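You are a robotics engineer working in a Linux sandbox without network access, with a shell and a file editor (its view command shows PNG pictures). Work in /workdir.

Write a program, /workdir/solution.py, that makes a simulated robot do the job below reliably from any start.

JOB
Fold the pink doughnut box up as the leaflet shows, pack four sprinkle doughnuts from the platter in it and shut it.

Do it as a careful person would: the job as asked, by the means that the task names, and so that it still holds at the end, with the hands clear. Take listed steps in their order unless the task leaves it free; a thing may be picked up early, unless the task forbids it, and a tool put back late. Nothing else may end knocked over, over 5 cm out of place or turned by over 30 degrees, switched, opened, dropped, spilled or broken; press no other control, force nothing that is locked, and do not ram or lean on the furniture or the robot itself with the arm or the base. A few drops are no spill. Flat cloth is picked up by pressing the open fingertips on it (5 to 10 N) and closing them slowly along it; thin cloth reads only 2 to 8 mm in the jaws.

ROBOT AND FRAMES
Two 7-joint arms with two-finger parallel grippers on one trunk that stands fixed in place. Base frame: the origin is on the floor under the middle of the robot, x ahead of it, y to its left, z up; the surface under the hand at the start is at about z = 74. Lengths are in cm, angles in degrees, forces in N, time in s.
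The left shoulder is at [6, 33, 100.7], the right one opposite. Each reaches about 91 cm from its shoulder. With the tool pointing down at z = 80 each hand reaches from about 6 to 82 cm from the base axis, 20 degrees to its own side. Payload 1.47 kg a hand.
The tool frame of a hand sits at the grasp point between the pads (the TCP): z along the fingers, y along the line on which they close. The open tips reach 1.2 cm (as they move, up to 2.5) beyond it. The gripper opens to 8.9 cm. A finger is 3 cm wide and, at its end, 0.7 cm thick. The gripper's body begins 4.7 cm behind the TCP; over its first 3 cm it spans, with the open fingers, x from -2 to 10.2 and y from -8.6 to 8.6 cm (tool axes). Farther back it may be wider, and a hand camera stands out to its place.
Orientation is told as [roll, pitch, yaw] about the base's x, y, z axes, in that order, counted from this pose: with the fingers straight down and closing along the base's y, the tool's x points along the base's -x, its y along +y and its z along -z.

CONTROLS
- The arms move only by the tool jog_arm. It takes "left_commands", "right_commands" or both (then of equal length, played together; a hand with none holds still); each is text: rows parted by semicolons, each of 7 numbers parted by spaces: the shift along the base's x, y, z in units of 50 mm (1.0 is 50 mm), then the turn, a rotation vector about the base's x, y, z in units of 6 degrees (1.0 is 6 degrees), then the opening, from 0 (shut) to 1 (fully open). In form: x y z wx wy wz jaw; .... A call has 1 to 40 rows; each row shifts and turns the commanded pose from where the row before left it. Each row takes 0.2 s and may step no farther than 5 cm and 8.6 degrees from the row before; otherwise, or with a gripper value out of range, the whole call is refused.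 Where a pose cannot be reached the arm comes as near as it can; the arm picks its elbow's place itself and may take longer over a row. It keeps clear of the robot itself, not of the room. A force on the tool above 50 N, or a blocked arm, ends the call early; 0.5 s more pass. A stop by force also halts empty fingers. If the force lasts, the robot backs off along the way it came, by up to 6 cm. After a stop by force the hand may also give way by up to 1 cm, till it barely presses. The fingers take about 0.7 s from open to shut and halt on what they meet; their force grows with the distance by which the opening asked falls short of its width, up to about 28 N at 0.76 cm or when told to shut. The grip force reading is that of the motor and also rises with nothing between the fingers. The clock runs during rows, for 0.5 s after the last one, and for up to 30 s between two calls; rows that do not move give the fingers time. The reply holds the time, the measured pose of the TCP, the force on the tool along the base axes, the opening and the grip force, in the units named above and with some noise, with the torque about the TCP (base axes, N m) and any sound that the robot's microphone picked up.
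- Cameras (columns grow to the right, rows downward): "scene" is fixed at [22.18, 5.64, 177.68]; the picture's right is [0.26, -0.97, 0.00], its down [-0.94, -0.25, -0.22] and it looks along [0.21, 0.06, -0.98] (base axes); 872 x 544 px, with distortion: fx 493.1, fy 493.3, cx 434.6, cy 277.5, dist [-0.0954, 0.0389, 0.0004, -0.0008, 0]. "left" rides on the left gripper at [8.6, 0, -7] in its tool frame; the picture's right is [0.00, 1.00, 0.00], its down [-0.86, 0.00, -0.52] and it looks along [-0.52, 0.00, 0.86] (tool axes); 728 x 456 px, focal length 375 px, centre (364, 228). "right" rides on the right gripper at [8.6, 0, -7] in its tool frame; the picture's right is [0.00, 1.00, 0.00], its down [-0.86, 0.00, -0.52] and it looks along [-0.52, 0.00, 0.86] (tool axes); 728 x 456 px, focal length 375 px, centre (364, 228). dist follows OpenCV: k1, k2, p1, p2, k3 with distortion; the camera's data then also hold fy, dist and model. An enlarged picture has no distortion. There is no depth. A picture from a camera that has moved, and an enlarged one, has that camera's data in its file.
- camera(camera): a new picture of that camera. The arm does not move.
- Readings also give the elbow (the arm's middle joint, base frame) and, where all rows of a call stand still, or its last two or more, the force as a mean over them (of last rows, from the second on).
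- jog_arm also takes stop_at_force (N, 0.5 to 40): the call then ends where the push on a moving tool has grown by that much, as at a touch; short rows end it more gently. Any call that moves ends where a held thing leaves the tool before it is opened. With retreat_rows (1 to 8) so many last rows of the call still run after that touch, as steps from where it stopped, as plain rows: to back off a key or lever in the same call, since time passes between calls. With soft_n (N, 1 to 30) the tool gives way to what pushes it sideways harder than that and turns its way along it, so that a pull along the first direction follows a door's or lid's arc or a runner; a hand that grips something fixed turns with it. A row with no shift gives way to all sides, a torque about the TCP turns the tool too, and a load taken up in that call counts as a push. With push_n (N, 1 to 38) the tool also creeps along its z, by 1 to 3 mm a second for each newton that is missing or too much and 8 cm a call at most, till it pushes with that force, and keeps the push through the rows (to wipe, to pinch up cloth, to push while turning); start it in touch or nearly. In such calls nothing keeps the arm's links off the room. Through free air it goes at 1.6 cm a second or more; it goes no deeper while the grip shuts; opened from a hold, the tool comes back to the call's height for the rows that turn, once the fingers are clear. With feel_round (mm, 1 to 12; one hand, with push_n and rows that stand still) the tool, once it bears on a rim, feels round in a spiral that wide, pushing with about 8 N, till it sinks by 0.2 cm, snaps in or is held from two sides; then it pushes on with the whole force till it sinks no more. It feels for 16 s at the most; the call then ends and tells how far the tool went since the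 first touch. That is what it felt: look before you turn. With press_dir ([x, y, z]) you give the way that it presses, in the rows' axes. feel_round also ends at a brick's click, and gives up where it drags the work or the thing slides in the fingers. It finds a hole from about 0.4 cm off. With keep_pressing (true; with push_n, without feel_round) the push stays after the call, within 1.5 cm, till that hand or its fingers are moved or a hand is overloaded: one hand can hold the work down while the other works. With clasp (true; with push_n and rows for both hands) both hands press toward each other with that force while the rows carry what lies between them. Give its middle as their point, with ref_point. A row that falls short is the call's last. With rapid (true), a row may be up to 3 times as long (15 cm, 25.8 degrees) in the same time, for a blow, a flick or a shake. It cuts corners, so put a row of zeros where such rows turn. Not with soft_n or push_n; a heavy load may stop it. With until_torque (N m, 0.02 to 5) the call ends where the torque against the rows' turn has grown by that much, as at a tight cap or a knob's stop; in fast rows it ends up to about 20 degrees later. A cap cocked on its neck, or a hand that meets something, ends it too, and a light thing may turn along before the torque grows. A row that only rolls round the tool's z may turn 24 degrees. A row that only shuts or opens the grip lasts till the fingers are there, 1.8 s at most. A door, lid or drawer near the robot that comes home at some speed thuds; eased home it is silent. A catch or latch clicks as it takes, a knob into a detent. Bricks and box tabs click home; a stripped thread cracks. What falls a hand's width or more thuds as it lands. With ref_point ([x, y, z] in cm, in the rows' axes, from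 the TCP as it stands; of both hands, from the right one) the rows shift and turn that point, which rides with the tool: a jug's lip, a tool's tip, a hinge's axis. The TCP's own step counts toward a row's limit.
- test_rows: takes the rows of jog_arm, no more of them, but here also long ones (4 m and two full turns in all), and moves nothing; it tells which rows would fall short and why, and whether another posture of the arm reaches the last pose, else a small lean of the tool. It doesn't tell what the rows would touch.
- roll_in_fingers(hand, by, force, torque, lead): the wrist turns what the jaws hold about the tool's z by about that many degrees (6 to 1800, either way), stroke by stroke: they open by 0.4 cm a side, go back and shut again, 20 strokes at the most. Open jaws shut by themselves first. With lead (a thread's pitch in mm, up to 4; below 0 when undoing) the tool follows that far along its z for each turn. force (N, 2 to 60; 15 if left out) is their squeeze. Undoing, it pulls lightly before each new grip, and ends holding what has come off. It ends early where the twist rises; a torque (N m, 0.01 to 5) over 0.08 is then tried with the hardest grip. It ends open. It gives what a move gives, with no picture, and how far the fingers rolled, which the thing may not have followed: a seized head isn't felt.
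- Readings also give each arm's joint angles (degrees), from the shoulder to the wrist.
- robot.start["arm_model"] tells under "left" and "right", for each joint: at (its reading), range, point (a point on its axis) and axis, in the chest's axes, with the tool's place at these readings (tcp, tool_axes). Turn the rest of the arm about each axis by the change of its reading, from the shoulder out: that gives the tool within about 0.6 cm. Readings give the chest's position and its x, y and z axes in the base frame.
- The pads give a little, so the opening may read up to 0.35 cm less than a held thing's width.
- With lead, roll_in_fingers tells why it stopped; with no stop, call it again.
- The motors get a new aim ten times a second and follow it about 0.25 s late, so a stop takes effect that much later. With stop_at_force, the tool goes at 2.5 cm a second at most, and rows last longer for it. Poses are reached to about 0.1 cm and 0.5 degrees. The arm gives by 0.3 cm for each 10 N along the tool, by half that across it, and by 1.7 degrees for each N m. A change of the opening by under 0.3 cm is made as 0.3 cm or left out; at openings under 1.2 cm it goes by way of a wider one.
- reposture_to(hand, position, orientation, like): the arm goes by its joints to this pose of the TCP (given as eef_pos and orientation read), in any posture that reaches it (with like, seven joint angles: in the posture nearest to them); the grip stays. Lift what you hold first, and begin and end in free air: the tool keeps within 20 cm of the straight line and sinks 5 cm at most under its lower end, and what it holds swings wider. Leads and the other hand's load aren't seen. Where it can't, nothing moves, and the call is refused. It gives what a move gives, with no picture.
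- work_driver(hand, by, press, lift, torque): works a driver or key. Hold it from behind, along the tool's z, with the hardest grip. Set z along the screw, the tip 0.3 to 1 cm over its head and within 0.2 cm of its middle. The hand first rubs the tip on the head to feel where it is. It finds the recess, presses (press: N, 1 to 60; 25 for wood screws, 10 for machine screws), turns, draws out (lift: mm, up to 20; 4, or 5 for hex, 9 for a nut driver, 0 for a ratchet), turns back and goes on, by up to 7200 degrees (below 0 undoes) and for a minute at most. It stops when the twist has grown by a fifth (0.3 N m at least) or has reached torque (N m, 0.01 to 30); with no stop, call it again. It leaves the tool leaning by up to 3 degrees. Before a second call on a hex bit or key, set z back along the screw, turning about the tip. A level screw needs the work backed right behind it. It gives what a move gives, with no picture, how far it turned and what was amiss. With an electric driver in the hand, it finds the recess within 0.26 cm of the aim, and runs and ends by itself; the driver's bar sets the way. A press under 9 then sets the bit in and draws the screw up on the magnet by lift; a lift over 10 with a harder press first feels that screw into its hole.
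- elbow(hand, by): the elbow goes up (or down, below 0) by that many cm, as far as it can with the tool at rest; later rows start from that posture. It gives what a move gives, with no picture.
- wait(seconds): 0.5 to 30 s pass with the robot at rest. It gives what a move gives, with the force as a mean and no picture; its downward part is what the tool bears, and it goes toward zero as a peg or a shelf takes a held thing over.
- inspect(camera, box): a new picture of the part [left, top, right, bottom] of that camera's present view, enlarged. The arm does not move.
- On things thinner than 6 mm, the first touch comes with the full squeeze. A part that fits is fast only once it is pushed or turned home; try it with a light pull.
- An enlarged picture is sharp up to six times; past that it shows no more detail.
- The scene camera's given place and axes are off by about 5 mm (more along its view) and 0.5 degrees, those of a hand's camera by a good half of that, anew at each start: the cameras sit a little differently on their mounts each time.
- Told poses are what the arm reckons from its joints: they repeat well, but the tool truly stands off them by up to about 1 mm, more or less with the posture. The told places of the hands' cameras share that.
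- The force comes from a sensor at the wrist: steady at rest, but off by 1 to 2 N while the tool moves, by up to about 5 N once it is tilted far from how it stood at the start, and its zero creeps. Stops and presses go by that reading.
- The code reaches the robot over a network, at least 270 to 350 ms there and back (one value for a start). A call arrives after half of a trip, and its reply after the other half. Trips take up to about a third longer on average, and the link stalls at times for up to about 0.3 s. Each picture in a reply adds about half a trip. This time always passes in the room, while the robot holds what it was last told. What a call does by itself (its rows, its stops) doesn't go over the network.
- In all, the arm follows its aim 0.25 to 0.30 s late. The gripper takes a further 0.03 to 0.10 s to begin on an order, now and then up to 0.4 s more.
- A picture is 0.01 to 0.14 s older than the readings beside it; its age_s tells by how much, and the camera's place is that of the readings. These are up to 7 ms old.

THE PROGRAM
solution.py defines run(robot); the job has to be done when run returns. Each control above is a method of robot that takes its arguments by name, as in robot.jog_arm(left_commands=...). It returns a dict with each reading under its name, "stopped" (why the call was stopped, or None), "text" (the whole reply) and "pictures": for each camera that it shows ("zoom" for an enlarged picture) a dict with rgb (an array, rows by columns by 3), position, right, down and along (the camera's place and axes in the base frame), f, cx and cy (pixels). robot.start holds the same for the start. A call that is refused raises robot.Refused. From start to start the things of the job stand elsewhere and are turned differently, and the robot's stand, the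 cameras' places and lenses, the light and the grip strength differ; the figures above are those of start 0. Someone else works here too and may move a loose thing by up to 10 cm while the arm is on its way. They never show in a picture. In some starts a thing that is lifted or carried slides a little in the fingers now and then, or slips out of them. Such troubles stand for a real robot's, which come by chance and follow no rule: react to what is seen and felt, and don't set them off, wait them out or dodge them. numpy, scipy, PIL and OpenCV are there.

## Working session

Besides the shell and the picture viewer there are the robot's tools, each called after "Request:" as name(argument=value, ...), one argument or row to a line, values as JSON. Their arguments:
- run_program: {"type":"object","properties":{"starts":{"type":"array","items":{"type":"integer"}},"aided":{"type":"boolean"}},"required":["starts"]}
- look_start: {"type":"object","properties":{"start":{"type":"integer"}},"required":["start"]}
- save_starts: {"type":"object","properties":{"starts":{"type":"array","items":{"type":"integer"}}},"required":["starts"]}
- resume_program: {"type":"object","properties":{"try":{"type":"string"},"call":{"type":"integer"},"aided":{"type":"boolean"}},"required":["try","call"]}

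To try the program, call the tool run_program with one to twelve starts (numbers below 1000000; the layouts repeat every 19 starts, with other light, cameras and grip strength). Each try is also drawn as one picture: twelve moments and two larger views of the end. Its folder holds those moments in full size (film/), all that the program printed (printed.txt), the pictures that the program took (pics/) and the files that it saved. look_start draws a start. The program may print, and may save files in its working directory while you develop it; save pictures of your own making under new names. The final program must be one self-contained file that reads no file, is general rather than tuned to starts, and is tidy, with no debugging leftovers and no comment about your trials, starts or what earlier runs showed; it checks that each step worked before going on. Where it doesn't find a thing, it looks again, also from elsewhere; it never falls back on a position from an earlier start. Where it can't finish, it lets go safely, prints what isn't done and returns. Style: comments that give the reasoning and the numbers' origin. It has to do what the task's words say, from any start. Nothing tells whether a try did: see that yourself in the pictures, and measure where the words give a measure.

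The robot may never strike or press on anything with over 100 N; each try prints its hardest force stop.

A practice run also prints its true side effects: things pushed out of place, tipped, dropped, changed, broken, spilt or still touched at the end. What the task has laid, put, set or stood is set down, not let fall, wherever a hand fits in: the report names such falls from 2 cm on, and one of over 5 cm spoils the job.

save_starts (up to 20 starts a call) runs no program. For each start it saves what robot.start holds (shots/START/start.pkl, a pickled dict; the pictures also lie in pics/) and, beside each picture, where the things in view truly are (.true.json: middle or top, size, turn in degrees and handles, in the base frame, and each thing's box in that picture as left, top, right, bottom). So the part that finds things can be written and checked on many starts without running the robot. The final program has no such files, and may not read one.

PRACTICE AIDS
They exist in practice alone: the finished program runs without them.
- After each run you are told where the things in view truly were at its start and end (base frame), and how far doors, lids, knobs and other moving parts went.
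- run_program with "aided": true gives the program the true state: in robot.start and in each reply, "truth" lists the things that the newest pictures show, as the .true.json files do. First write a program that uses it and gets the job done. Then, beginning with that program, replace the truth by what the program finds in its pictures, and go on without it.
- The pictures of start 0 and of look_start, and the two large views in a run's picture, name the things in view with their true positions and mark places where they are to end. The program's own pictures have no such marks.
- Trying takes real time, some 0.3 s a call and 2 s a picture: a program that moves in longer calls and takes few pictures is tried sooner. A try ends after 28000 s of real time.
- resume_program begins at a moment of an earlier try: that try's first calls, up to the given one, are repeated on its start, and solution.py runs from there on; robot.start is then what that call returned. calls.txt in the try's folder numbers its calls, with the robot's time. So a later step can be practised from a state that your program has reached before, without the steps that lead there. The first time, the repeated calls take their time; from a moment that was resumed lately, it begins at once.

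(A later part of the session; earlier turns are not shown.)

```bash
cd /workdir && cat prog/f_job.py
```

```text
# ------------------------------------------------------------------------------------ the job

# Pairs of places for the cameras that show the whole work area in spite of the fingers.
SURVEY = [{"left": (46, 54, 119), "right": (46, 0, 119)}, {"left": (46, 30, 119), "right": (46, -28, 119)}]
CREASE_MOMENT = 22                     # N cm that bend a crease of this card
CARRY_HEIGHT = 7.0                     # of the tips: the doughnut then clears the walls by 1 cm
ROUND_DOUGHNUT = 5.8                   # leaves 0.5 cm on each side of it
ON_DOUGHNUT = 3.9                      # squeezes it with 1.5 N, far from the 7 N that dent it


class Bench:
    """The two arms, what they know of the box, and the moves that all steps have in common."""

    def __init__(self, robot):
        self.robot, self.arms = robot, Arms(robot)
        self.mounts = {hand: np.zeros(6) for hand in HANDS}
        self.wood = {}
        self.headroom = {hand: BODY_CLEAR for hand in HANDS}
        self.carton = self.room = None
        self.mishap = {}                   # how the box would stand if the present step went wrong
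        self.doughnuts = []

    def aim(self, point, axes, on_tool=TIP, **more):
        """The pose that puts this point of the tool at this point of the box's frame."""
        axes = self.carton.axes @ axes
        return Aim(self.carton.to_base(point) - axes @ on_tool, axes, **more)

    def force(self, hand):
        return self.arms.force(hand) @ self.carton.axes

    def give(self, hand, on_tool):
        return self.carton.axes.T @ self.arms.give(hand, on_tool) @ self.carton.axes

    def eased(self, post, spots=None, most=EASE):
        """The post, leant as far as it takes to reach its spot, or all of these, from above."""
        tips = self.carton.to_base([(*spot, z) for spot in spots or [post.spot] for z in (0, BODY_CLEAR)])
        return post._replace(axes=self.carton.axes.T @ eased(post.hand, tips, self.carton.axes @ post.axes, most))

    def view(self, hand):
        view = View(hand, self.robot.camera(camera=hand)["pictures"][hand], self.wood.get(hand))
        self.wood[hand] = view.wood
        return view.mount(self.mounts[hand])

    def raise_cameras(self, eyes, yaw=0):
        """Put the cameras at these places, looking straight down, the fingers outward."""
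        ways = {}
        for hand, eye in eyes.items():
            axes = tool(yaw + (90 if hand == "left" else -90)) @ rot("y", CAMERA_TILT)
            ways[hand] = [Aim(eye - axes @ CAMERA, axes, 0)]
        self.arms.travel(ways)

    def views_from(self, eyes, yaw=0):
        self.raise_cameras(eyes, yaw)
        return [self.view(hand) for hand in eyes]

    def part(self):
        """Lift the hands clear of the box and draw each back to its own end, where it can turn."""
        try:
            self.arms.rise(self.headroom)
        except Snag:                       # the hands may be in each other's way
            for hand in reversed(HANDS):
                self.arms.rise({hand: self.headroom[hand]})
        if self.carton:
            ways = {}
            for hand, sign, limit in (("left", 1, 22), ("right", -1, 8)):
                back = limit - sign * self.carton.to_box(self.arms.point(hand))[1]
                if back > 1 and abs(self.carton.place[2]) < 20:
                    ways[hand] = [Aim(self.arms.aim[hand][0] + sign * back * self.carton.axes[:, 1])]
            if ways:
                self.arms.travel(ways)

    def survey(self, loose=()):
        """Find the box, the doughnuts and the free table afresh, wherever they are."""
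        self.part()
        for lower_by in (0, 6, 3):
            views = [view for eyes in SURVEY for view in
                     self.views_from({hand: np.subtract(eye, (lower_by, 0, 0)) for hand, eye in eyes.items()})]
            bends = self.carton.bends if self.carton else {}
            yaws = self.carton.place[2] + np.arange(-40, 41, 4) if any(bends.values()) else range(-180, 180, 4)
            carton = measure(views, search_carton(views, bends, yaws), loose)
            if not any(bends.values()):
                carton = fit_mounts(views, carton)[0]
            if agreement(views, carton, within=4) > 0.5:
                self.carton, self.room, self.doughnuts = carton, Room(views, carton), find_doughnuts(views)
                return
        raise Snag("the box is not to be seen")

    def look(self, loose=()):
        """Measure the box from above its lid and its tray; returns the two views."""
        self.part()
        for _ in range(2):
            eyes = {hand: self.carton.to_base((0, v, max(28, self.headroom[hand] + 12)))
                    for hand, v in (("left", 20), ("right", -4))}
            views = self.views_from(eyes, self.carton.place[2])
            guesses = [self.carton] + [self.carton.bent(self.mishap)] * bool(self.mishap)
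            carton = max((measure(views, guess, loose) for guess in guesses), key=lambda seen: agreement(views, seen))
            if agreement(views, carton) > 0.5:
                self.carton = carton
                return views
            self.survey(loose)
        raise Snag("the box does not look as it should")

    def make_sure(self, views):
        """Someone may have moved the box since it was measured."""
        seen = fit_carton(views, self.carton)
        shift = np.linalg.norm((seen.place - self.carton.place) * (1, 1, 0.25))
        if shift > 0.7 or agreement(views, seen, within=4) < 0.45:
            raise Snag("the box is not where it was")

    def approach(self, *posts):
        """From the look: turn the hands while they are apart, then bring them over their posts."""
        apart, over = {}, {}
        for hand, (u, v), axes in posts:
            height = self.headroom[hand]
            apart[hand] = [self.aim((min(u, 0), max(v, 22) if hand == "left" else min(v, -8), height + 2), axes)]
            over[hand] = [self.aim((u, v, height), axes)]
        self.arms.travel(apart)
        self.arms.keep_elbow_out()
        self.arms.travel(over)
        self.make_sure([self.view(hand) for hand in HANDS])

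    def hover(self, post, height=CARD):
        return self.aim((*post.spot, height + 0.9), post.axes, lowest_corner(post.axes))

    def hold(self, post, force, pull=(0, 0), height=CARD):
        """From the hover, press the fingertip on the card.  The aim lies beyond it by what the arm
        gives; about four fifths of the force arrive, the rest goes into the finger's own play."""
        corner, point = lowest_corner(post.axes), np.array([*post.spot, height])
        before, beyond = self.force(post.hand), self.give(post.hand, corner) @ (*pull, -force)
        beyond *= min(1, 3.4 / np.linalg.norm(beyond))     # 4 cm behind its aim, an arm counts as blocked
        way = [self.aim(point, post.axes, corner), self.aim(point + beyond, post.axes, corner)]
        self.arms.move({post.hand: way + PAUSE * 2}, step=0.6)
        if (self.force(post.hand) - before)[2] < 0.3 * force:
            raise Snag("the holding finger does not bear on the box")

    def take_hold(self, post, force, height=CARD):
        self.arms.lower({post.hand: self.hover(post, height)})
        self.hold(post, force, height=height)

    def expect(self, bends):
        self.carton = self.carton.bent(bends)

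    def until(self, shortfall, act, watch, what, tries=4, slack=5):
        """Act and look till nothing is lacking; shortfall() tells how many degrees still are."""
        for _ in range(tries):
            if shortfall() <= 0:
                return
            try:
                act()
            except Snag as snag:
                print(f"{what}: {snag}; looking again")
            self.look(watch)
        if shortfall() > slack:
            raise Snag(what + " does not stay as it should")


class Stroke:
    """A shut finger that lifts a flat flap by its edge and carries it round its crease."""

    def __init__(self, bench, flap):
        self.bench, self.arms, self.lean_back = bench, bench.arms, flap.lean_back
        self.hand, self.axes = flap.worker.hand, flap.worker.axes
        self.crease = np.array([*flap.crease, CARD / 2])
        span = np.array([*flap.worker.spot, CARD / 2]) - self.crease
        self.length = np.linalg.norm(span)
        self.outward = span / self.length
        # The lowest corner of the pad that faces the flap.
        self.corner = np.array([lowest_corner(self.axes)[0], -PAD * np.sign(self.outward @ self.axes[:, 1]), TIP[2]])
        self.start = (self.crease + (self.length + 0.8) * self.outward) * (1, 1, 0)
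        self.level, self.give, self.idle = 0, np.zeros((3, 3)), np.zeros(3)

    def at(self, angle, radius, push=0, bend=0):
        """The finger under the flap at this angle and this far from the crease, pushing toward the
        crease and bending with so many N."""
        c, s = cos_sin(angle)
        along, normal = c * self.outward + s * UP, c * UP - s * self.outward
        point = self.crease + radius * along - CARD / 2 * normal + self.level * max(c, 0) * UP
        axes = rot(np.cross(self.outward, UP), -self.lean_back * ramp(angle, 100, 150)) @ self.axes
        return self.bench.aim(point + self.give @ (bend * normal - push * along), axes, self.corner)

    def move(self, way, step=3.0):
        self.arms.move({self.hand: way}, step)

    def push(self):
        return (self.bench.force(self.hand) - self.idle) @ self.outward

    def above_start(self, height):
        return self.bench.aim(self.start + height * UP, self.axes, self.corner)

    def take_stock(self):
        """The force reading and the arm's give in this posture, with the finger free."""
        self.idle, self.give = self.bench.force(self.hand), self.bench.give(self.hand, self.corner)

    def touch_down(self):
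        """Feel for the table beside the edge: the finger must get lower than the card's 3 mm."""
        self.take_stock()
        if not self.arms.touch(self.hand, self.above_start(-0.5), 2):
            raise Snag("no table beside the flap")
        self.level = self.arms.point(self.hand, self.corner)[2] - TABLE

    def press_edge(self, push):
        """Slide in along the table, bearing on it lest the finger ride up onto the card."""
        self.move([self.at(0, radius, bend=-2.5) for radius in (self.length + 0.6, self.length - 0.1)]
                  + [self.at(0, self.length, push, -2)] + PAUSE * 3, step=0.25)
        return self.push() > 0.25 * push

    def feel_edge(self, push):
        """Count the stroke from where the edge is felt."""
        for _ in range(3):
            if self.press_edge(push):
                felt = self.bench.carton.to_box(self.arms.point(self.hand, self.corner))
                self.crease += ((felt - self.crease) @ self.outward - self.length) * self.outward
                return
            self.crease -= 0.2 * self.outward
        raise Snag("the flap's edge is not to be felt")

    def lift(self, push):
        """Friction alone lifts the edge, and only in steps of 3 mm.  A first small lift leaves the
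        edge just off the table, so that the finger gets a better hold for the second."""
        def lift_by(heights, push):
            angles = np.degrees(np.divide(heights, self.length))
            self.move([self.at(a, self.length, push, min(CREASE_MOMENT, 1.2 * a) / self.length) for a in angles] + PAUSE)
            return angles[-1]

        def back_down(angle):
            self.move([self.at(angle, self.length + 1), self.above_start(0.8), self.above_start(0.2)._replace(step=0.3)])
        self.feel_edge(0.6 * push)
        back_down(lift_by((0, 0.15, 0.3, 0.5, 0.8, 1.1), 0.8 * push))
        for _ in range(4):
            self.press_edge(push)
            angle = lift_by([0, 0.15, *np.arange(0.35, 0.5 * self.length, 0.3)], push)
            if self.push() > 0.2 * push:
                return
            back_down(angle)
        raise Snag("the flap slips off the finger")

    def carry(self, first, top, push=0, press=0):
        """Swing the flap on; as it gets steep the push fades and the finger slides onto its face.
        At the end it presses with so many N more."""
        self.move([self.at(a, self.length - 0.7 * ramp(a, 30, 70), push * (1 - ramp(a, 30, 70)),
                           CREASE_MOMENT / self.length + press * ramp(a, top - 30, top))
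                   for a in (*np.arange(first, top - 1, 10), top)] + PAUSE * 2)

    def leave(self, top):
        """Come back with the flap as it springs up, and go on level: lower down, the bar behind the
        pad would hook the flap's edge."""
        way = [self.at(a, self.length - 0.7) for a in np.linspace(top, 95, 6)]
        self.move(way + [Aim(way[-1].position + self.bench.carton.axes @ (4.5 * self.outward))])


class Job(Bench):
    def find_blank(self):
        """Shut the fingers, bring both arms into one known posture and survey the table."""
        homes = {hand: Aim(np.array([42, y, 108.0]), tool(0), 0) for hand, y in (("left", 22), ("right", -24))}
        self.arms.move({hand: [home] for hand, home in homes.items()})
        for hand, home in homes.items():
            self.arms.take_posture(hand, home)
        self.survey()

    def make_room(self, stage):
        """Slide the box to where the hands have room and reach for the stage."""
        for _ in range(6):
            goal = best_place(self.carton, self.room, stage)
            now, there = awkwardness([self.carton.place, goal], self.carton, self.room, stage)
            near = np.linalg.norm((goal - self.carton.place) * (1, 1, 0.3)) < 1.2
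            if abs(self.carton.place[2]) < 10 and (near or now < there + 0.8):
                return
            # The fingers creep on the card by a tenth of a shift, and by more of a turn.
            lag = (goal - self.carton.place) * (0.1, 0.1, 0.15) + (0, 0, np.clip(goal[2] - self.carton.place[2], -2, 2))
            try:
                self.slide(slide_path(self.carton, self.room, goal + lag))
            except Snag as snag:
                print(f"sliding the box: {snag}; looking again")
            self.survey()
        if abs(self.carton.place[2]) > 15:
            raise Snag("the box does not follow the fingers")

    def slide(self, path):
        """Rubber grips card (0.57) a little better than card grips wood (0.4), so two fingertips take
        the box along; to turn it as well they must be far apart."""
        posts = [slide_post(hand, self.carton, self.room, path) for hand in HANDS]
        self.arms.travel({hand: [self.aim((*spot, BODY_CLEAR), axes)] for hand, spot, axes in posts})
        self.arms.keep_elbow_out()
        self.make_sure([self.view(hand) for hand in HANDS])
        self.arms.lower({post.hand: self.hover(post) for post in posts})
        for post in posts:
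            self.hold(post, 12)
        ways = {}
        for hand, spot, _ in posts:        # one row for each place, so that the hands keep their distance
            track = placed([self.carton.place, *path], [spot])[:, 0]
< truncated lines 293-436 >
... astride the double wall and close on it.  The tabs would jam on the
        floor short of their slots, so the fingers rise a little as they close, and take them along."""
        def astride(outer, opening, height):
            """The outer pad at v = outer, the tips at this height."""
            return self.aim((-1, outer + opening / 2, height), tool(-180), tip_at(opening), opening=opening)
        self.arms.move({"right": [astride(-5, 0, 7), astride(-4.2, 0, 7)]
                        + [astride(-4.2 - w, w, 7) for w in (1.3, 2.1, 3, 3.8, 4.6)] + PAUSE * 2}, step=1)
        def follow(*stops):
            for stop in stops:
                with suppress(Slip):       # card that yields between the pads feels like a loss
                    self.arms.move({"right": [astride(*stop)] + PAUSE * 3}, step=0.7)
        try:
            follow((-8.6, 4.5, 5.5), (-8.4, 4.4, 4), (-8.35, 4.2, 2.5), (-8.35, 3.7, 1.3), (-8.35, 3.2, 0.7))
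            self.arms.move({"left": [Aim(*self.arms.pose("left"))]})      # from here on it only rests on the floor panel
            follow((-8.35, 2.7, 0.9), (-8.35, 2.2, 1.2), (-8.35, 1.7, 1.5), (-8.35, 1.3, 1.8), (-8.35, 0.9, 1.9),
                   (-8.2, 0.5, 1.9), (-8.2, 0.5, 0.9), (-8.35, 1.25, 0.5), (-8.2, 0.6, 0.5))
            width = self.arms.reply["right_gripper_width"]
        finally:                           # half open, the fingers would wedge on the wall and lift the box
            with suppress(Slip):
                self.arms.move({"right": [astride(-8.8, 2, 0.8), *PAUSE * 2, astride(-9.8, 4, 0.8), *PAUSE * 3]})
        self.arms.rise({"right": 8})
        if not 0.7 < width < 1.2:
            raise Snag("the double wall is not 0.9 cm thick")

    def seat_wall(self):
        """3 N on the wall's top click the tabs in, and about 23 N square the top."""
        post = Post("right", (0, -7.7), tool(-180))
        self.arms.move({"right": [self.aim((*post.spot, 8), post.axes, opening=0)] + PAUSE * 4})
        self.arms.lower({post.hand: self.hover(post, 5.5)})
        give, point = self.give("right", TIP), np.array([*post.spot, 5.5])
        self.arms.move({"right": [aim for force in (3, 8, 15, 21, 27) for aim in
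                                  (self.aim(point - force * give[:, 2], post.axes), *PAUSE * 2)]}, step=0.5)

    def fold_lid_flaps(self):
        """The tuck is left well short of a right angle: sprung against the front wall, it holds the lid shut."""
        self.survey()
        self.make_room(LID_STAGE)
        self.look()
        for at in SIDES.values():
            self.fold_flap(at + " wing", top=171, least=88)
        self.fold_flap("tuck", top=124, least=52)

    def on_lid(self, wall, lid, radius, lean, press=0):
        """The left fingertip's front corner on the lid's outer face, this far from its crease, with the
        back wall and the lid at these angles."""
        def way(angle):
            return np.array([0, *cos_sin(angle)])
        point = (0, WALL_V, CARD / 2) + WALL * way(wall) + radius * way(wall + lid) - CARD / 2 * way(wall + lid + 90)
        point -= press * self.give("left", TIP)[:, 2]
        return self.aim(point, tool(270, 0, lean), TIP - (1.5, 0, 0), opening=0)

    def under_lid(self, wall, lid):
        """As the lid comes over, the finger stands up and moves toward the crease, out of the other's way."""
        return self.on_lid(wall, lid, radius=np.interp(lid, (15, 30, 40, 50), (13.4, 12, 10, 7)),
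                           lean=np.interp(wall + lid, (35, 95, 120, 140), (35, 15, 15, 10)))

    def tilt_lid(self):
        """The lid lies too flat to get under: pinch the tuck and swing it about the back wall's crease."""
        lean = rot("x", self.carton.bends["tuck"] - 90)

        def at(angle, opening, above=0):
            swing = rot("x", angle)
            point = (0, WALL_V, CARD / 2) + swing @ ((0, TUCK_V - WALL_V, 0) + (1.8 + above) * lean[:, 2])
            return self.aim(point, swing @ lean @ tool(180), opening=opening)
        first = self.carton.bends["back wall"] + 0.75 * self.carton.bends["lid"]
        self.approach(Post("left", (0, 32), lean @ tool(180)), WALL_HOLDER)
        self.take_hold(WALL_HOLDER, 15, WALL_HEIGHT)
        self.arms.move({"left": [at(first, 3, 7)] + PAUSE})
        self.arms.lower({"left": at(first, 3)})
        self.arms.move({"left": [at(first, 0)] + PAUSE * 3})
        try:
            self.expect({"back wall": 14, "lid": 3})
            self.arms.move({"left": [at(a, 0) for a in (*np.arange(first, 60, 4), 60, *range(60, 21, -4))]})
        finally:
            self.arms.move({"left": [Aim(opening=3)] + PAUSE * 2})
        self.arms.move({"left": [at(22, 3, 6)]})

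    def stand_lid(self):
        """The left finger slips under the lid and stands the back wall up; returns the way it took."""
        wall = max(self.carton.bends["back wall"] - 9, 6.8)    # any lower, the finger would meet the table
        lid = self.carton.bends["lid"] - 3
        way = [self.under_lid(a, max(lid, 5 * ramp(a, 80, 90))) for a in np.linspace(wall, 90, 8)]
        beside = way[0]._replace(position=way[0].position + 7 * self.carton.axes[:, 1])
        spot = self.carton.to_box(beside.position + beside.axes @ TIP)[:2]
        self.approach(Post("left", spot, self.carton.axes.T @ beside.axes), WALL_HOLDER)
        self.take_hold(WALL_HOLDER, 15, WALL_HEIGHT)
        self.arms.lower({"left": beside})
        self.arms.move({"left": way + [self.under_lid(90, max(lid, 15))] + PAUSE}, step=1.5)
        return [beside] + way

    def fold_back(self):
        """The ears keep the back wall from being overbent: stood up, it sinks back to 34 degrees."""
        def stand():
            way = self.stand_lid()
            self.expect({"back wall": 34, "lid": 4})
            self.arms.move({"left": way[::-1]}, step=1.5)
        watch = ["back wall", "lid", "tuck"]
        self.headroom["left"] = LID_CLEAR
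        self.until(lambda: 9 - self.carton.bends["back wall"], self.tilt_lid, watch, "the back wall", slack=2)
        self.until(lambda: 25 - self.carton.bends["back wall"], stand, watch, "the back wall")

    def pack(self):
        """One doughnut at a time.  Each round counts them anew, so a lost one is simply fetched again."""
        for _ in range(14):
            seen = find_doughnuts(self.look())
            inside = [spot for spot in seen if np.abs(self.carton.to_box((*spot, 0))[:2]).max() < SIDE_U]
            places = self.carton.to_base([(*spot, 0) for spot, _ in SLOTS])[:, :2]
            free = [i for i, place in enumerate(places) if all(np.linalg.norm(place - spot) > 1.1 for spot in inside)]
            if not free:
                return
            strays = [spot for spot in inside if np.linalg.norm(places - spot, axis=1).min() > 1.1]
            try:
                if strays:
                    spot, others = strays[0], inside
                else:
                    others = self.loose_doughnuts()
                    spot = min(others, key=lambda spot: np.linalg.norm(spot - self.carton.place[:2]))
                rest = [other for other in inside if other is not spot]
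                slot = max(free, key=lambda i: min([5.5] + [np.linalg.norm(places[i] - other) for other in rest]))
                self.carry(self.pick(spot, others), *SLOTS[slot])
            except Snag as snag:
                print(f"packing: {snag}; looking again")
        raise Snag("not all four doughnuts are in the box")

    def loose_doughnuts(self):
        """The doughnuts outside the box: looked for where they were last seen, else everywhere."""
        def outside(spots):
            return [spot for spot in spots if np.abs(self.carton.to_box((*spot, 0))[:2]).max() > SIDE_U]
        if outside(self.doughnuts):
            x, y = np.mean(outside(self.doughnuts), 0)
            self.doughnuts = find_doughnuts(self.views_from({"right": np.array([x, y - 7, TABLE + 32])}))
        if not outside(self.doughnuts):
            self.survey()
            self.look()
        if not outside(self.doughnuts):
            raise Snag("no doughnut is to be seen")
        return outside(self.doughnuts)

    def pick(self, spot, others):
        """Take the doughnut; returns the pose in which it was taken."""
        def over(height, opening):
            return Aim(np.r_[spot, TABLE + height] - axes @ tip_at(opening), axes, opening)
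        for _ in range(4):                 # look once more from just above: it may have been moved
            axes = tool(grasp_yaw(spot, [other for other in others if np.linalg.norm(other - spot) > 3], self.carton))
            self.arms.move({"right": [over(12, ROUND_DOUGHNUT), over(CARRY_HEIGHT, ROUND_DOUGHNUT)] + PAUSE * 2})
            seen, aimed = find_doughnuts([self.view("right")]), spot
            if not seen:
                raise Snag("the doughnut is gone")
            spot = min(seen, key=lambda spot: np.linalg.norm(spot - aimed))
            if np.linalg.norm(spot - aimed) < 1:
                break
            others = seen
        else:
            raise Snag("the doughnut does not stay in place")
        self.arms.move({"right": [over(CARRY_HEIGHT, ROUND_DOUGHNUT)]})
        self.arms.lower({"right": over(3.6, ROUND_DOUGHNUT)})
        self.arms.touch("right", over(-0.3, ROUND_DOUGHNUT), 2)
        height = self.arms.point("right", tip_at(ROUND_DOUGHNUT))[2] - TABLE + 0.1
        if height > 1.7:
            raise Snag("the fingers do not get down beside the doughnut")
        self.arms.move({"right": [over(height, w) for w in (ROUND_DOUGHNUT, 5.2, 4.6, ON_DOUGHNUT)] + PAUSE * 3})
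        return over(height, ON_DOUGHNUT)

    def carry(self, taken, slot, yaw):
        """Carry the doughnut low over the wall and set it down in its place; or back where it was."""
        tip = tip_at(ON_DOUGHNUT)
        lifted = taken._replace(position=np.r_[taken.position[:2], TABLE + CARRY_HEIGHT + tip[2]])
        goal = self.aim((*slot, CARD + 0.3), tool(yaw), tip)
        try:
            self.arms.move({"right": [lifted._replace(step=1), self.aim((*slot, CARRY_HEIGHT), tool(yaw), tip)]
                            + PAUSE * 2}, step=1.5)
            view = self.view("right")
            middle = self.arms.point("right", tip + (1, 0, -0.8))
            if not sample(cv2.blur(np.nan_to_num(dough(view)), (50, 50)), view.project(middle[None]))[0] > 0.4:
                raise Slip("the doughnut is not between the fingers")
            self.make_sure([view, self.view("left")])
        except Slip:
            raise
        except Snag:
            self.arms.move({"right": [lifted]}, step=1.5)
            goal = taken
        self.arms.touch("right", goal, 3)
        position, axes = self.arms.aim["right"]
        opened = Aim(position + axes @ (tip - tip_at(ROUND_DOUGHNUT)), axes, ROUND_DOUGHNUT)
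        self.arms.move({"right": [opened] + PAUSE * 4 + [Aim(opened.position + 3 * UP, step=0.7)]})

    def shut(self):
        """Shut is when the lid, let go, lies level on the tray: only the tuck inside it holds it there."""
        def gap():
            return 180 - self.carton.bends["back wall"] - self.carton.bends["lid"]
        self.mishap = {"back wall": 50, "lid": 48, "tuck": 60}
        self.until(lambda: gap() - 2, lambda: self.press_lid() if gap() < 12 else self.lower_lid(),
                   ["back wall", "lid", "tuck"], "the lid", tries=5, slack=2)

    def lower_lid(self):
        """The left finger lowers the lid; on the way the right one pushes the tuck in behind the front wall."""
        def on_tuck(angle):
            """With the lid at 70 degrees: 3.7 cm down the tuck's outer face."""
            R, t = Carton((0, 0, 0), {"back wall": 90, "lid": 70, "tuck": angle}).frames()["tuck"]
            return pushing(R @ (0, TUCK_V + 3.7, 0) + t - TABLE * UP)

        def pushing(point):
            return self.aim(point, tool(-180, 0, -25), TIP - (0, PAD, 0))

        def flat(lid, press):
            """The tip's 3 cm lie flat on the lid and on the back wall's top.  So the hand's lean sets
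            the lid's angle, and its press holds the box against the push on the tuck."""
            return self.on_lid(90, lid, 2.8, 90 - lid, press)
        self.stand_lid()
        self.arms.move({"left": [self.under_lid(90, a) for a in (30, 40, 50) if a > self.carton.bends["lid"] - 3]
                        + PAUSE}, step=1.5)
        self.arms.move({"right": [self.aim((0, -7.3, 7), WALL_HOLDER.axes, TIP - (0, PAD, 0)), pushing((0, -13, 9))]})
        self.arms.move({"left": [self.under_lid(90, a) for a in (56, 62, 67, 71)] + PAUSE * 2}, step=1)
        # With nothing to hold it, the box has crept toward the right hand by up to 1 cm.
        self.expect({"back wall": 90, "lid": 68})
        self.carton = fit_carton([self.view(hand) for hand in HANDS], self.carton, ["lid", "tuck"])
        self.arms.move({"left": [flat(70, 0), flat(70, 14)] + PAUSE}, step=0.5)
        self.arms.move({"right": [on_tuck(angle) for angle in (20, 45, 60, 75, 88, 102)] + PAUSE}, step=0.7)
        # The finger stays on the tuck till that is 2 cm deep, and yields as the lid's edge comes forward.
        stops = ((73, -6.85), (76, -6.9), (79, -7.1), (82, -7.35), (84, -7.5))
        self.arms.move({"left": [aim for lid, _ in stops for aim in (flat(lid, 20), *PAUSE)],
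                        "right": [aim for _, v in stops for aim in (pushing((0, v, 6.7)), *PAUSE)]})
        self.arms.move({"right": [pushing((0, -13, 7.5))]})
        self.expect({"back wall": 89, "lid": 91, "tuck": 87})
        self.arms.move({"left": [flat(lid, 20) for lid in (86, 88, 90, 91.5)] + PAUSE * 3})

    def press_lid(self):
        """Press the lid's front down till it is level; 3 N do that, 10 N tell that something jams."""
        post = Post("right", (0, -5), tool(-180))
        self.approach(post)
        self.arms.move({"right": [self.aim((*post.spot, 10), post.axes)]})
        self.arms.touch("right", self.aim((*post.spot, WALL_HEIGHT - 0.2), post.axes), 10)
        self.expect({"back wall": 89, "lid": 91})

    def withdraw(self):
        with suppress(Snag):
            self.part()
            self.raise_cameras({hand: np.array(SURVEY[hand == "right"][hand]) for hand in HANDS})


def run(robot):
    job = Job(robot)
    steps = [("finding the blank", job.find_blank),
             ("sliding it within reach", lambda: job.make_room(TRAY_STAGE)),
             ("the sides", job.fold_sides), ("the ears", job.fold_ears), ("the front wall", job.fold_front),
             ("the lid's flaps", job.fold_lid_flaps), ("the back wall", job.fold_back),
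             ("packing the doughnuts", job.pack), ("shutting the lid", job.shut)]
    for done, (_, step) in enumerate(steps):
        try:
            step()
        except Snag as snag:
            print(f"Stopped, as {snag}.  Not done:", ", ".join(what for what, _ in steps[done:]))
            break
    else:
        print("The box is folded, packed and shut.")
    job.withdraw()
```

```bash
cd /workdir && sed -n 285,440p prog/f_job.py
```

```text
        self.arms.keep_elbow_out()
        self.make_sure([self.view(hand) for hand in HANDS])
        self.arms.lower({post.hand: self.hover(post) for post in posts})
        for post in posts:
            self.hold(post, 12)
        ways = {}
        for hand, spot, _ in posts:        # one row for each place, so that the hands keep their distance
            track = placed([self.carton.place, *path], [spot])[:, 0]
            ways[hand] = [Aim(self.arms.aim[hand][0] + point - track[0]) for point in track] + PAUSE * 2
        self.carton = self.carton.moved(path[-1])
        self.arms.move(ways, step=4.9)

    def calibrate(self):
        """See the blank from four sides with each camera, to learn how the camera sits on its hand."""
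        views = self.views_from({hand: self.carton.to_base((0, v, 28)) for hand, v in (("left", 20), ("right", -4))},
                                self.carton.place[2])
        for hand, other, stops in (("left", "right", ((90, 3), (180, 10), (270, 15))),
                                   ("right", "left", ((-90, 3), (-180, 0), (-265, -7)))):
            self.raise_cameras({other: np.array(SURVEY[other == "right"][other])})
            for yaw, v in stops:
                post = self.eased(Post(hand, (0, v), tool(yaw)), most=26)
                self.arms.travel({hand: [self.aim((*post.spot, 16), post.axes)]})
                views.append(self.view(hand))
        carton, mounts = fit_mounts(views, fit_carton(views, self.carton))
        if agreement(views, carton) < 0.7:
            raise Snag("the views of the blank do not agree")
        self.carton, self.mounts = carton, mounts

    def begin_flap(self, name, push, hold):
        """Hold the blank and get the finger under the flap; returns the stroke and its angle so far."""
        flap, angle = FLAPS[name], self.carton.bends[name]
        stroke, holder = Stroke(self, flap), self.eased(flap.holder)
        self.approach(flap.worker._replace(spot=stroke.start[:2]), holder)
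        if angle > 12:                     # bent before, it stands high enough for the finger
            first = max(6, angle - np.degrees(2.5 / stroke.length))
            self.take_hold(holder, hold)
            self.arms.move({stroke.hand: [stroke.at(first, stroke.length + 1)._replace(step=1)]})
            stroke.take_stock()
            return stroke, first
        self.arms.lower({holder.hand: self.hover(holder), stroke.hand: stroke.above_start(0.5)})
        stroke.touch_down()                # first, since a stop at a touch slackens the other hand
        self.hold(holder, hold, 3 * stroke.outward[:2])
        stroke.lift(push)
        return stroke, 40

    def fold_flap(self, name, top, least, strokes=1, press=0):
        """Bend the flap to the top angle.  It springs back to 0.6 of that, less 8 degrees, and keeps
        some degrees more with each further stroke; it must keep the least."""
        def act():
            stroke, first = self.begin_flap(name, push=15, hold=32)
            for count in range(strokes):
                stroke.carry(55 if count else first, top, 0 if count else 15, press)
                self.expect({name: least + 4} | {ear: -35 for ear in family(name)[1:]})
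                stroke.leave(top)
        self.until(lambda: least - self.carton.bends[name], act, family(name), "the " + name)

    def fold_sides(self):
        """From 135 degrees on the ears meet the flat walls and bend outward, which takes some force;
        at 162 they let the side go no farther."""
        for _ in range(3):
            try:
                self.calibrate()
                break
            except Snag as snag:
                print(f"calibrating: {snag}; looking again")
                self.survey()
                self.make_room(TRAY_STAGE)
        self.look()
        for at in SIDES.values():
            self.fold_flap(at + " side", top=160, least=86, strokes=2, press=22)

    def fold_ears(self):
        """Ears short of a right angle would overhang the walls' creases and block them."""
        for end in EARS:
            names = {su: f"{at} {end} ear" for su, at in SIDES.items()}
            self.until(lambda: 86 - min(self.carton.bends[name] for name in names.values()),
                       lambda: self.sweep_ears(end, {su: name for su, name in names.items() if self.carton.bends[name] < 86}),
                       family("far side") + family("near side"), f"the {end} ears")
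        self.until(lambda: 88 - min(self.carton.bends[at + " side"] for at in SIDES.values()),
                   self.push_sides, family("far side") + family("near side"), "the sides", tries=2)

    def sweep_ears(self, end, names):
        """The finger goes round the ear's upright crease, 4.2 cm from it, till the ear lies on the side."""
        sv, worker, holder = EARS[end]
        worker, holder = self.eased(worker, [(-12, worker.spot[1]), (12, worker.spot[1])]), self.eased(holder)
        fingers = FINGERS @ worker.axes.T

        def at(su, angle, height=1.3):
            c, s = cos_sin(angle)
            along, normal = np.array([-su * s, sv * c, 0]), np.array([-su * c, -sv * s, 0])
            behind = CARD / 2 + (fingers @ normal).max()
            return self.aim((su * SIDE_U, sv * EAR_V, height) + 4.2 * along - behind * normal, worker.axes)
        self.approach(worker, holder)
        self.take_hold(holder, 20)
        for su, name in names.items():
            first = min(self.carton.bends[name] - 25, 55)
            self.arms.move({worker.hand: [at(su, first, 9), at(su, first, 7)]})
            self.arms.lower({worker.hand: at(su, first)})
            self.expect({name: 91})
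            self.arms.move({worker.hand: [at(su, a) for a in np.linspace(first, 180, 16)] + PAUSE * 2
                            + [at(su, a) for a in range(160, 50, -15)] + [at(su, 55, 9)]})

    def push_sides(self):
        """Bending the ears leans the sides out; pushed 2 degrees past upright they stay upright."""
        _, worker, holder = EARS["front"]
        worker, holder = self.eased(worker, [(-12, -5), (12, -5)]), self.eased(holder)
        self.approach(worker, holder)
        self.take_hold(holder, 20)
        for su, at in SIDES.items():
            if self.carton.bends[at + " side"] < 88:
                # The bar behind the pad, 1.27 cm from the tool's axis, meets the side's top edge.
                lean = -2.8 * worker.axes[0, 2] / worker.axes[2, 2]
                away, near = ((su * u + lean, -5, 2.5) for u in (11.3, SIDE_U + 1.25))
                self.arms.move({worker.hand: [self.aim(away + 6.5 * UP, worker.axes)]})
                self.arms.lower({worker.hand: self.aim(away, worker.axes)})
                self.expect({at + " side": 90})
                self.arms.move({worker.hand: [self.aim(near, worker.axes, step=0.5)] + PAUSE * 2 + [
                    self.aim(away, worker.axes, step=1), self.aim(away + 6.5 * UP, worker.axes)]})

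    def fold_front(self):
        """Front wall up, inner wall over the ears, tabs into their slots; they click as they go home."""
        clicks = self.arms.clicks

        def shortfall():
            return max(86 - self.carton.bends["front wall"], 3 if self.arms.clicks == clicks else 0)

        def act():
            if self.carton.bends["front wall"] < 86:
                stroke, first = self.begin_flap("front wall", push=10, hold=28)
                stroke.carry(first, 95, push=10)
                self.fold_over()
                self.pinch_wall()
            else:
                self.approach(Post("right", (0, -7.7), tool(-180)))
            self.expect({"front wall": 90, "wall top": 90, "inner wall": 90})
            self.seat_wall()
        self.until(shortfall, act, ["front wall"], "the front wall")

    def fold_over(self):
        """The same finger tips the inner wall over the ears, about the wall's narrow top."""
        axes, way = tool(-180, -10, -15), []
        fingers = FINGERS @ axes.T
        for angle, radius in ((20, 3), (30, 3), (45, 2.5), (60, 2.5), (75, 2.5)):
            c, s = cos_sin(angle)
            along, normal = np.array([0, s, c]), np.array([0, c, -s])
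            behind = (fingers[fingers @ along < 5.3 - radius] @ normal).max() - 0.1
            point = (-2, -WALL_V, WALL + CARD / 2) + (WALL_TOP + radius) * along - behind * normal
            way += [self.aim(point, axes, step=1)] + PAUSE
        self.arms.move({"right": way})

    def pinch_wall(self):
        """The fingers slide down astride the double wall and close on it.  The tabs would jam on the
        floor short of their slots, so the fingers rise a little as they close, and take them along."""
        def astride(outer, opening, height):
            """The outer pad at v = outer, the tips at this height."""
            return self.aim((-1, outer + opening / 2, height), tool(-180), tip_at(opening), opening=opening)
```

```bash
cd /workdir && cat prog/a_head.py prog/b_arms.py prog/c_model.py
```

```text
"""Fold the pink doughnut box, pack four doughnuts into it and shut it.

The blank lies on the table and is first slid to a place that both arms reach.  One hand then
holds it down while the other bends each flap with its shut fingers, in the leaflet's order.
Card springs back, so flaps are bent far beyond where they are to stay.  Between the steps both
hand cameras look straight down, and a jointed model of the box is fitted to the edges of its pink
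faces: that gives the box's place and every flap's angle, and so tells whether a step worked.

Lengths are in cm, angles in degrees, forces in N.  The box's own frame has its origin on the table
under the middle of its floor, v toward the lid, u to the right of v (away from the robot), z up.
"""
from collections import namedtuple
from contextlib import suppress

import cv2
import numpy as np
from scipy.spatial.transform import Rotation

TABLE = 74.0
UP = np.array([0.0, 0.0, 1.0])
HANDS = ("left", "right")


class Snag(Exception):
    """Something did not go as planned; the step is begun again from a fresh look."""


class Slip(Snag):
    """The robot felt something leave its fingers."""


def rot(axis, degrees):
    axis = np.eye(3)["xyz".index(axis)] if isinstance(axis, str) else np.asarray(axis, float)
    return Rotation.from_rotvec(axis / np.linalg.norm(axis) * degrees, degrees=True).as_matrix()


def cos_sin(degrees):
    return np.cos(np.radians(degrees)), np.sin(np.radians(degrees))


def ramp(value, start, end):
    """0 up to start, 1 from end on, and straight in between."""
    return float(np.clip((value - start) / (end - start), 0, 1))


# ----------------------------------------------------------------------------------- the arms

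DOWN = np.diag([-1.0, 1.0, -1.0])      # the tool's axes at orientation [0, 0, 0]
FULL_OPENING = 8.88
TIP = np.array([0, 0, 2.44])           # the end of the shut fingers, in the tool's frame
PAD = 0.62                             # a pad's thickness; it is 3 cm wide
CAMERA = np.array([8.6, 0, -7.0])
CAMERA_TILT = 31                       # the angle between the camera's view and the fingers
# Corners of the shut pads and of the bars behind them, counted from the tip.
FINGERS = np.array([(a * x, b * y, z) for a in (-1, 1) for b in (-1, 1)
                    for x, y, z in ((1.5, PAD, -0.24), (1.5, PAD, -3.44), (0.8, 1.27, -0.94), (0.8, 1.27, -3.44))])
SHOULDER = {"left": np.array([6, 33, 100.7]), "right": np.array([6, -33, 100.7])}
# Each hand's yaw is counted in one full turn from here, which keeps its last joint off its ends.
YAW_FROM = {"left": -35.0, "right": -305.0}
# How the arm yields to a push, fitted to its readings: N cm per radian in each joint, and on top
# of that cm per N in all directions.
JOINT_STIFFNESS = np.array([9, 12, 10, 8, 5, 8, 3]) * 1e4
TOOL_GIVE = 0.023

# One point of a hand's way.  What is None stays as it is; step is the most cm per 0.2 s row.
Aim = namedtuple("Aim", "position axes opening step", defaults=(None, None, None, None))
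PAUSE = [Aim()]


def tool(yaw, lean_u=0, lean_v=0):
    """Fingers down, turned by yaw (0: camera toward the robot), the wrist leaning toward +u, +v."""
    return rot("x", -lean_v) @ rot("y", lean_u) @ rot("z", yaw) @ DOWN


def tip_at(opening):
    """The middle between the fingertips, which swing on links of 5.5 cm as they open."""
    return np.array([0, 0, np.sqrt(5.5 ** 2 - (opening / 2 - 0.893) ** 2) - 2.987])


def lowest_corner(axes):
    """The point of the shut tip that meets a level surface first."""
    return TIP - np.array([1.35, PAD, 0]) * np.clip(axes[2] / 0.05, -1, 1)


def overreach(hand, tips, axes):
    """By how many cm the wrist would be too far from its shoulder, or too near, for these tips.

    The wrist lies 27 cm behind the tip and 7.6 cm off the tool's axis.  The arm is straight with
    it 65 cm from the shoulder and fully folded at 16; some cm are kept from both."""
    wrist = tips - 27 * axes[:, 2] - SHOULDER[hand]
    along = wrist @ axes[:, 2]
    span = np.hypot(np.sqrt((wrist ** 2).sum(-1) - along ** 2) - 7.6, along)
    return np.maximum(0, np.maximum(span - 62, 21 - span))


def eased(hand, tips, axes, most):
    """The axes, leant toward or away from the shoulder as little as brings all tips within reach."""
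    pivot = np.cross(UP, np.mean(tips, 0) - SHOULDER[hand])
    leant = [rot(pivot, lean) @ axes for lean in sorted(range(-most, most + 1, 2), key=abs)]
    return min(leant, key=lambda option: overreach(hand, tips, option).max())


def split_turn(hand, axes):
    """The tool's lean (a level rotation vector) and its yaw; ways are straight in these three."""
    pivot = np.cross(axes[:, 2], UP)
    lean = pivot / (np.linalg.norm(pivot) + 1e-12) * np.degrees(np.arccos(np.clip(-axes[2, 2], -1, 1)))
    level = Rotation.from_rotvec(-lean, degrees=True).as_matrix() @ axes @ DOWN
    yaw = np.degrees(np.arctan2(level[1, 0], level[0, 0]))
    return np.array([lean[0], lean[1], (yaw - YAW_FROM[hand]) % 360 + YAW_FROM[hand]])


def join_turn(turn):
    return Rotation.from_rotvec([turn[0], turn[1], 0], degrees=True).as_matrix() @ tool(turn[2])


class Arms:
    """Turns ways of absolute poses into the robot's relative rows, and keeps its readings."""

    def __init__(self, robot):
        self.robot, self.reply, self.clicks = robot, robot.start, 0
        self.opening = {hand: robot.start[hand + "_gripper_width"] for hand in HANDS}
        self.aim = {hand: self.pose(hand) for hand in HANDS}

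    def pose(self, hand):
        turn = Rotation.from_euler("xyz", self.reply[hand + "_orientation"], degrees=True)
        return np.array(self.reply[hand + "_eef_pos"], float), turn.as_matrix() @ DOWN

    def point(self, hand, on_tool=TIP):
        position, axes = self.pose(hand)
        return position + axes @ on_tool

    def force(self, hand):
        return np.array(self.reply[hand + "_contact_force"], float)

    def give(self, hand, on_tool):
        """How far the aim must lie beyond this point of the tool for each N that it is to exert."""
        model, start = self.robot.start["arm_model"][hand], self.robot.start
        R, t = np.transpose(start["chest axes"]), np.array(start["chest position"], float)
        point, slopes = self.point(hand, on_tool), []
        for at, now, pivot, axis in zip(model["at"], self.reply[hand + "_joint angles"], model["point"], model["axis"]):
            slopes.append(np.cross(R @ axis, point - (R @ pivot + t)))
            Q = rot(axis, now - at)
            R, t = R @ Q, t + R @ (pivot - Q @ pivot)
        slopes = np.transpose(slopes)
        return slopes / JOINT_STIFFNESS @ slopes.T + TOOL_GIVE * np.eye(3)

    def rows(self, hand, way, step):
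        """The way in rows of (position, axes, opening), none turning by more than 8 degrees."""
        (position, axes), opening, rows = self.aim[hand], self.opening[hand], []
        for aim in way:
            goal = position if aim.position is None else np.asarray(aim.position, float)
            first, last = (split_turn(hand, a) for a in (axes, axes if aim.axes is None else aim.axes))
            opening = opening if aim.opening is None else aim.opening
            turn = np.linalg.norm(last - first) + 0.3 * np.linalg.norm((last - first)[:2])
            count = int(max(np.linalg.norm(goal - position) / (aim.step or step), turn / 8) - 1e-6) + 1
            rows += [(position + (goal - position) * k, join_turn(first + (last - first) * k), opening)
                     for k in np.arange(1, count + 1) / count]
            position, axes = rows[-1][:2]
        return rows

    def move(self, ways, step=3.0, exact=True, **options):
        """Lead the hands along their ways, together.  Returns whether the call stopped at a touch
        that was asked for; any other stop is a Snag, and so is falling short of an exact way."""
        rows = {hand: self.rows(hand, way, step) for hand, way in ways.items()}
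        count = max(map(len, rows.values()))
        for first in range(0, count, 40):
            commands = {}
            for hand, own in rows.items():
                lines = []
                for position, axes, opening in (own + own[-1:] * count)[first:min(first + 40, count)]:
                    turn = Rotation.from_matrix(axes @ self.aim[hand][1].T).as_rotvec(degrees=True)
                    numbers = (*(position - self.aim[hand][0]) / 5, *turn / 6, min(1, opening / FULL_OPENING))
                    lines.append(" ".join("%.5f" % n for n in numbers))
                    self.aim[hand], self.opening[hand] = (position, axes), opening
                commands[hand + "_commands"] = ";".join(lines)
            try:
                self.reply = self.robot.jog_arm(**commands, **options)
            except self.robot.Refused as refusal:
                self.settle(rows)
                raise Snag(str(refusal)) from None
            text, stopped = self.reply["text"], self.reply["stopped"]
            self.clicks += sum(line.count("click") for line in text.split("\n") if line.startswith("heard"))
            short = [line for line in text.split("\n") if "out of reach" in line]
            if stopped or short:
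                self.settle(HANDS if stopped else rows)
            if stopped and "stop_at_force" in options and "changed" in str(stopped):
                return True
            if stopped or short and exact:
                raise (Slip if "left the tool" in str(stopped) else Snag)(stopped or short[0])
        return False

    def settle(self, hands):
        """After a stop the robot goes on from where the hands are, not from where they were sent."""
        for hand in hands:
            self.aim[hand] = self.pose(hand)

    def travel(self, ways):
        """A quick move high above the table, where a cm or two short does no harm."""
        self.move({hand: way + PAUSE * 2 for hand, way in ways.items()}, step=4, exact=False)

    def touch(self, hand, goal, force):
        """Creep toward the goal till the tool meets something; returns whether it did."""
        return self.move({hand: [goal]}, step=0.2, stop_at_force=force)

    def lower(self, goals):
        """Go down where the way should be clear.  6 N is above what moving adds to the reading."""
        if self.move({hand: [goal] for hand, goal in goals.items()}, step=0.5, stop_at_force=6):
            raise Snag("something is in the way of the fingers")

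    def rise(self, heights):
        """Lift the tips straight up to these heights above the table; gently, as they may be pressing."""
        ways = {}
        for hand, height in heights.items():
            position, below = self.pose(hand)[0], TABLE + height - self.point(hand)[2]
            if below > 0.5:
                ways[hand] = [Aim(position + 0.2 * UP, step=0.6), Aim(position + below * UP)]
        if ways:
            self.move(ways, exact=False)

    def keep_elbow_out(self):
        """A far turn of the left hand swings its elbow in, where the right arm has to reach across."""
        if self.reply["left_elbow"][1] < SHOULDER["left"][1] - 9:
            with suppress(self.robot.Refused):
                self.reply = self.robot.elbow(hand="left", by=15)

    def take_posture(self, hand, aim):
        """Go to the aim with the elbow up and the last joint in the middle of what the job needs."""
        orientation = Rotation.from_matrix(aim.axes @ DOWN).as_euler("xyz", degrees=True)
        try:
            self.reply = self.robot.reposture_to(hand=hand, position=aim.position.tolist(),
                                                 orientation=orientation.tolist(), like=[0, -5, 0, 100, 0, 75, -90])
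        except self.robot.Refused as refusal:
            raise Snag(str(refusal)) from None
        self.settle([hand])


# ------------------------------------------------------------------------------------ the box

# The blank's measures, taken from pictures of it lying flat.  Creases lie at half the thickness.
CARD = 0.31
SIDE_U, SIDE_EDGE = 7.65, 12.77
EAR_V, EAR_END = 7.82, 13.78
WALL_V, WALL = 8.15, 5.11              # the front and back walls' creases, and their height
WALL_TOP, INNER_EDGE = 0.66, 18.95
LID_U, LID_LENGTH = 7.28, 15.3
WING_EDGE, TUCK = 11.52, 4.35
LID_V = WALL_V + WALL
TUCK_V = LID_V + LID_LENGTH
SIDES = {1: "far", -1: "near"}         # by the sign of u


def blank_panels():
    """name: (the panel that it hangs on, its convex outline, which begins with its crease)."""
    def across(v0, u0, v1, u1):
        return [(-u0, v0), (u0, v0), (u1, v1), (-u1, v1)]
    inner = LID_V + WALL_TOP
    panels = {
        "floor": (None, across(-WALL_V, SIDE_U, WALL_V, SIDE_U)),
        "front wall": ("floor", across(-WALL_V, 7.83, -LID_V, 7.83)),
        "wall top": ("front wall", across(-LID_V, 7.83, -inner, 7.83)),
        "inner wall": ("wall top", across(-inner, 7.4, -INNER_EDGE, 7.1)),
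        "back wall": ("floor", across(WALL_V, SIDE_U, LID_V, SIDE_U)),
        "lid": ("back wall", across(LID_V, LID_U, TUCK_V, LID_U)),
        "tuck": ("lid", across(TUCK_V, 6.7, TUCK_V + TUCK, 5.55)),
    }
    side = [(SIDE_U, EAR_V), (SIDE_U, -EAR_V), (SIDE_EDGE, -EAR_V), (SIDE_EDGE, EAR_V)]
    ear = [(7.98, EAR_V), (12.58, EAR_V), (12.58, 11.7), (11.5, EAR_END), (7.98, EAR_END)]
    wing = [(LID_U, 28.0), (LID_U, 13.95), (8.1, 14.1), (9.0, 14.7), (9.9, 15.7), (10.8, 17.1),
            (WING_EDGE, 18.7), (WING_EDGE, 26.3)]
    for su, at in SIDES.items():
        panels[at + " side"] = ("floor", np.multiply(side, (su, 1)))
        panels[at + " back ear"] = (at + " side", np.multiply(ear, (su, 1)))
        panels[at + " front ear"] = (at + " side", np.multiply(ear, (su, -1)))
        panels[at + " wing"] = ("lid", np.multiply(wing, (su, 1)))
    return {name: (parent, np.array(outline, float)) for name, (parent, outline) in panels.items()}


class Panel:
    """One flat piece of the blank as a convex slab, in the coordinates of the flat blank."""

    def __init__(self, name, panels):
        self.parent, outline = panels[name]
        self.corners = np.c_[outline, np.full(len(outline), CARD / 2)]
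        steps = np.roll(self.corners, -1, 0) - self.corners
        lengths = np.linalg.norm(steps, axis=1)
        along = steps / lengths[:, None]
        sense = np.sign(np.cross(along[0], along[1])[2])
        self.axis = sense * along[0]                    # a positive turn about it folds upward
        outward = sense * np.cross(along, UP)
        self.normals = np.vstack([UP, -UP, outward])
        self.offsets = np.r_[CARD, 0, (outward * self.corners).sum(1)]
        # Faces and creases are pink; a cut edge shows the board's white and black flutes.
        creases = [outline[0]] + [o[0] for parent, o in panels.values() if parent == name]
        creased = (np.abs(outward[:, :2] @ np.transpose(creases) - self.offsets[2:, None]) < 0.01).any(1)
        self.pink = np.r_[True, True, creased & (np.arange(len(outline)) == 0 if len(creases) == 1 else True)]
        # Points every 0.5 cm along the rims of both faces, for finding edges in pictures.
        rim = [(corner + t * d + dz * UP, d) for corner, d, length in zip(self.corners, along, lengths)
               for t in np.linspace(0.3, length - 0.3, max(1, int(length / 0.5))) for dz in (-CARD / 2, CARD / 2)]
        self.rim, self.rim_along = np.array(rim).transpose(1, 0, 2)


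PANELS = {name: Panel(name, blank_panels()) for name in blank_panels()}
RIM_PANEL = np.concatenate([np.full(len(p.rim), i) for i, p in enumerate(PANELS.values())])


def family(name):
    """The panel and all that hang on it."""
    return [name] + [kin for child, panel in PANELS.items() if panel.parent == name for kin in family(child)]


class Carton:
    """Where the box is (x, y, yaw) and how far each crease is bent."""

    def __init__(self, place, bends=None):
        self.place = np.array(place, float)
        self.bends = {name: 0.0 for name in PANELS} | dict(bends or {})
        self.origin, self.axes = np.array([*self.place[:2], TABLE]), rot("z", self.place[2])

    def bent(self, bends):
        return Carton(self.place, self.bends | bends)

    def moved(self, place):
        return Carton(place, self.bends)

    def to_base(self, points):
        return self.origin + np.asarray(points, float) @ self.axes.T

    def to_box(self, points):
        return (np.asarray(points, float) - self.origin) @ self.axes

    def frames(self):
        """For each panel (R, t): its point p of the flat blank is now at R p + t."""
        frames = {None: (self.axes, self.origin)}
        for name, panel in PANELS.items():
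            R, t = frames[panel.parent]
            Q = rot(panel.axis, self.bends[name])
            frames[name] = (R @ Q, t + R @ (panel.corners[0] - Q @ panel.corners[0]))
        del frames[None]
        return frames

    def rim(self):
        return np.vstack([PANELS[name].rim @ R.T + t for name, (R, t) in self.frames().items()])

    def rim_along(self):
        return np.vstack([PANELS[name].rim_along @ R.T for name, (R, _) in self.frames().items()])

    def cast(self, eye, rays):
        """How far each ray gets before it meets the box, and whether it meets pink there."""
        depth, pink = np.full(len(rays), np.inf), np.zeros(len(rays), bool)
        for name, (R, t) in self.frames().items():
            panel = PANELS[name]
            slope = rays @ (R @ panel.normals.T) + 1e-12
            reach = (panel.offsets - panel.normals @ (R.T @ (eye - t))) / slope
            entering = np.where(slope < 0, reach, -np.inf)
            enter, leave = entering.max(1), np.where(slope > 0, reach, np.inf).min(1)
            first = (enter < leave) & (enter > 0) & (enter < depth)
            depth[first], pink[first] = enter[first], panel.pink[entering[first].argmax(1)]
        return depth, pink
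```

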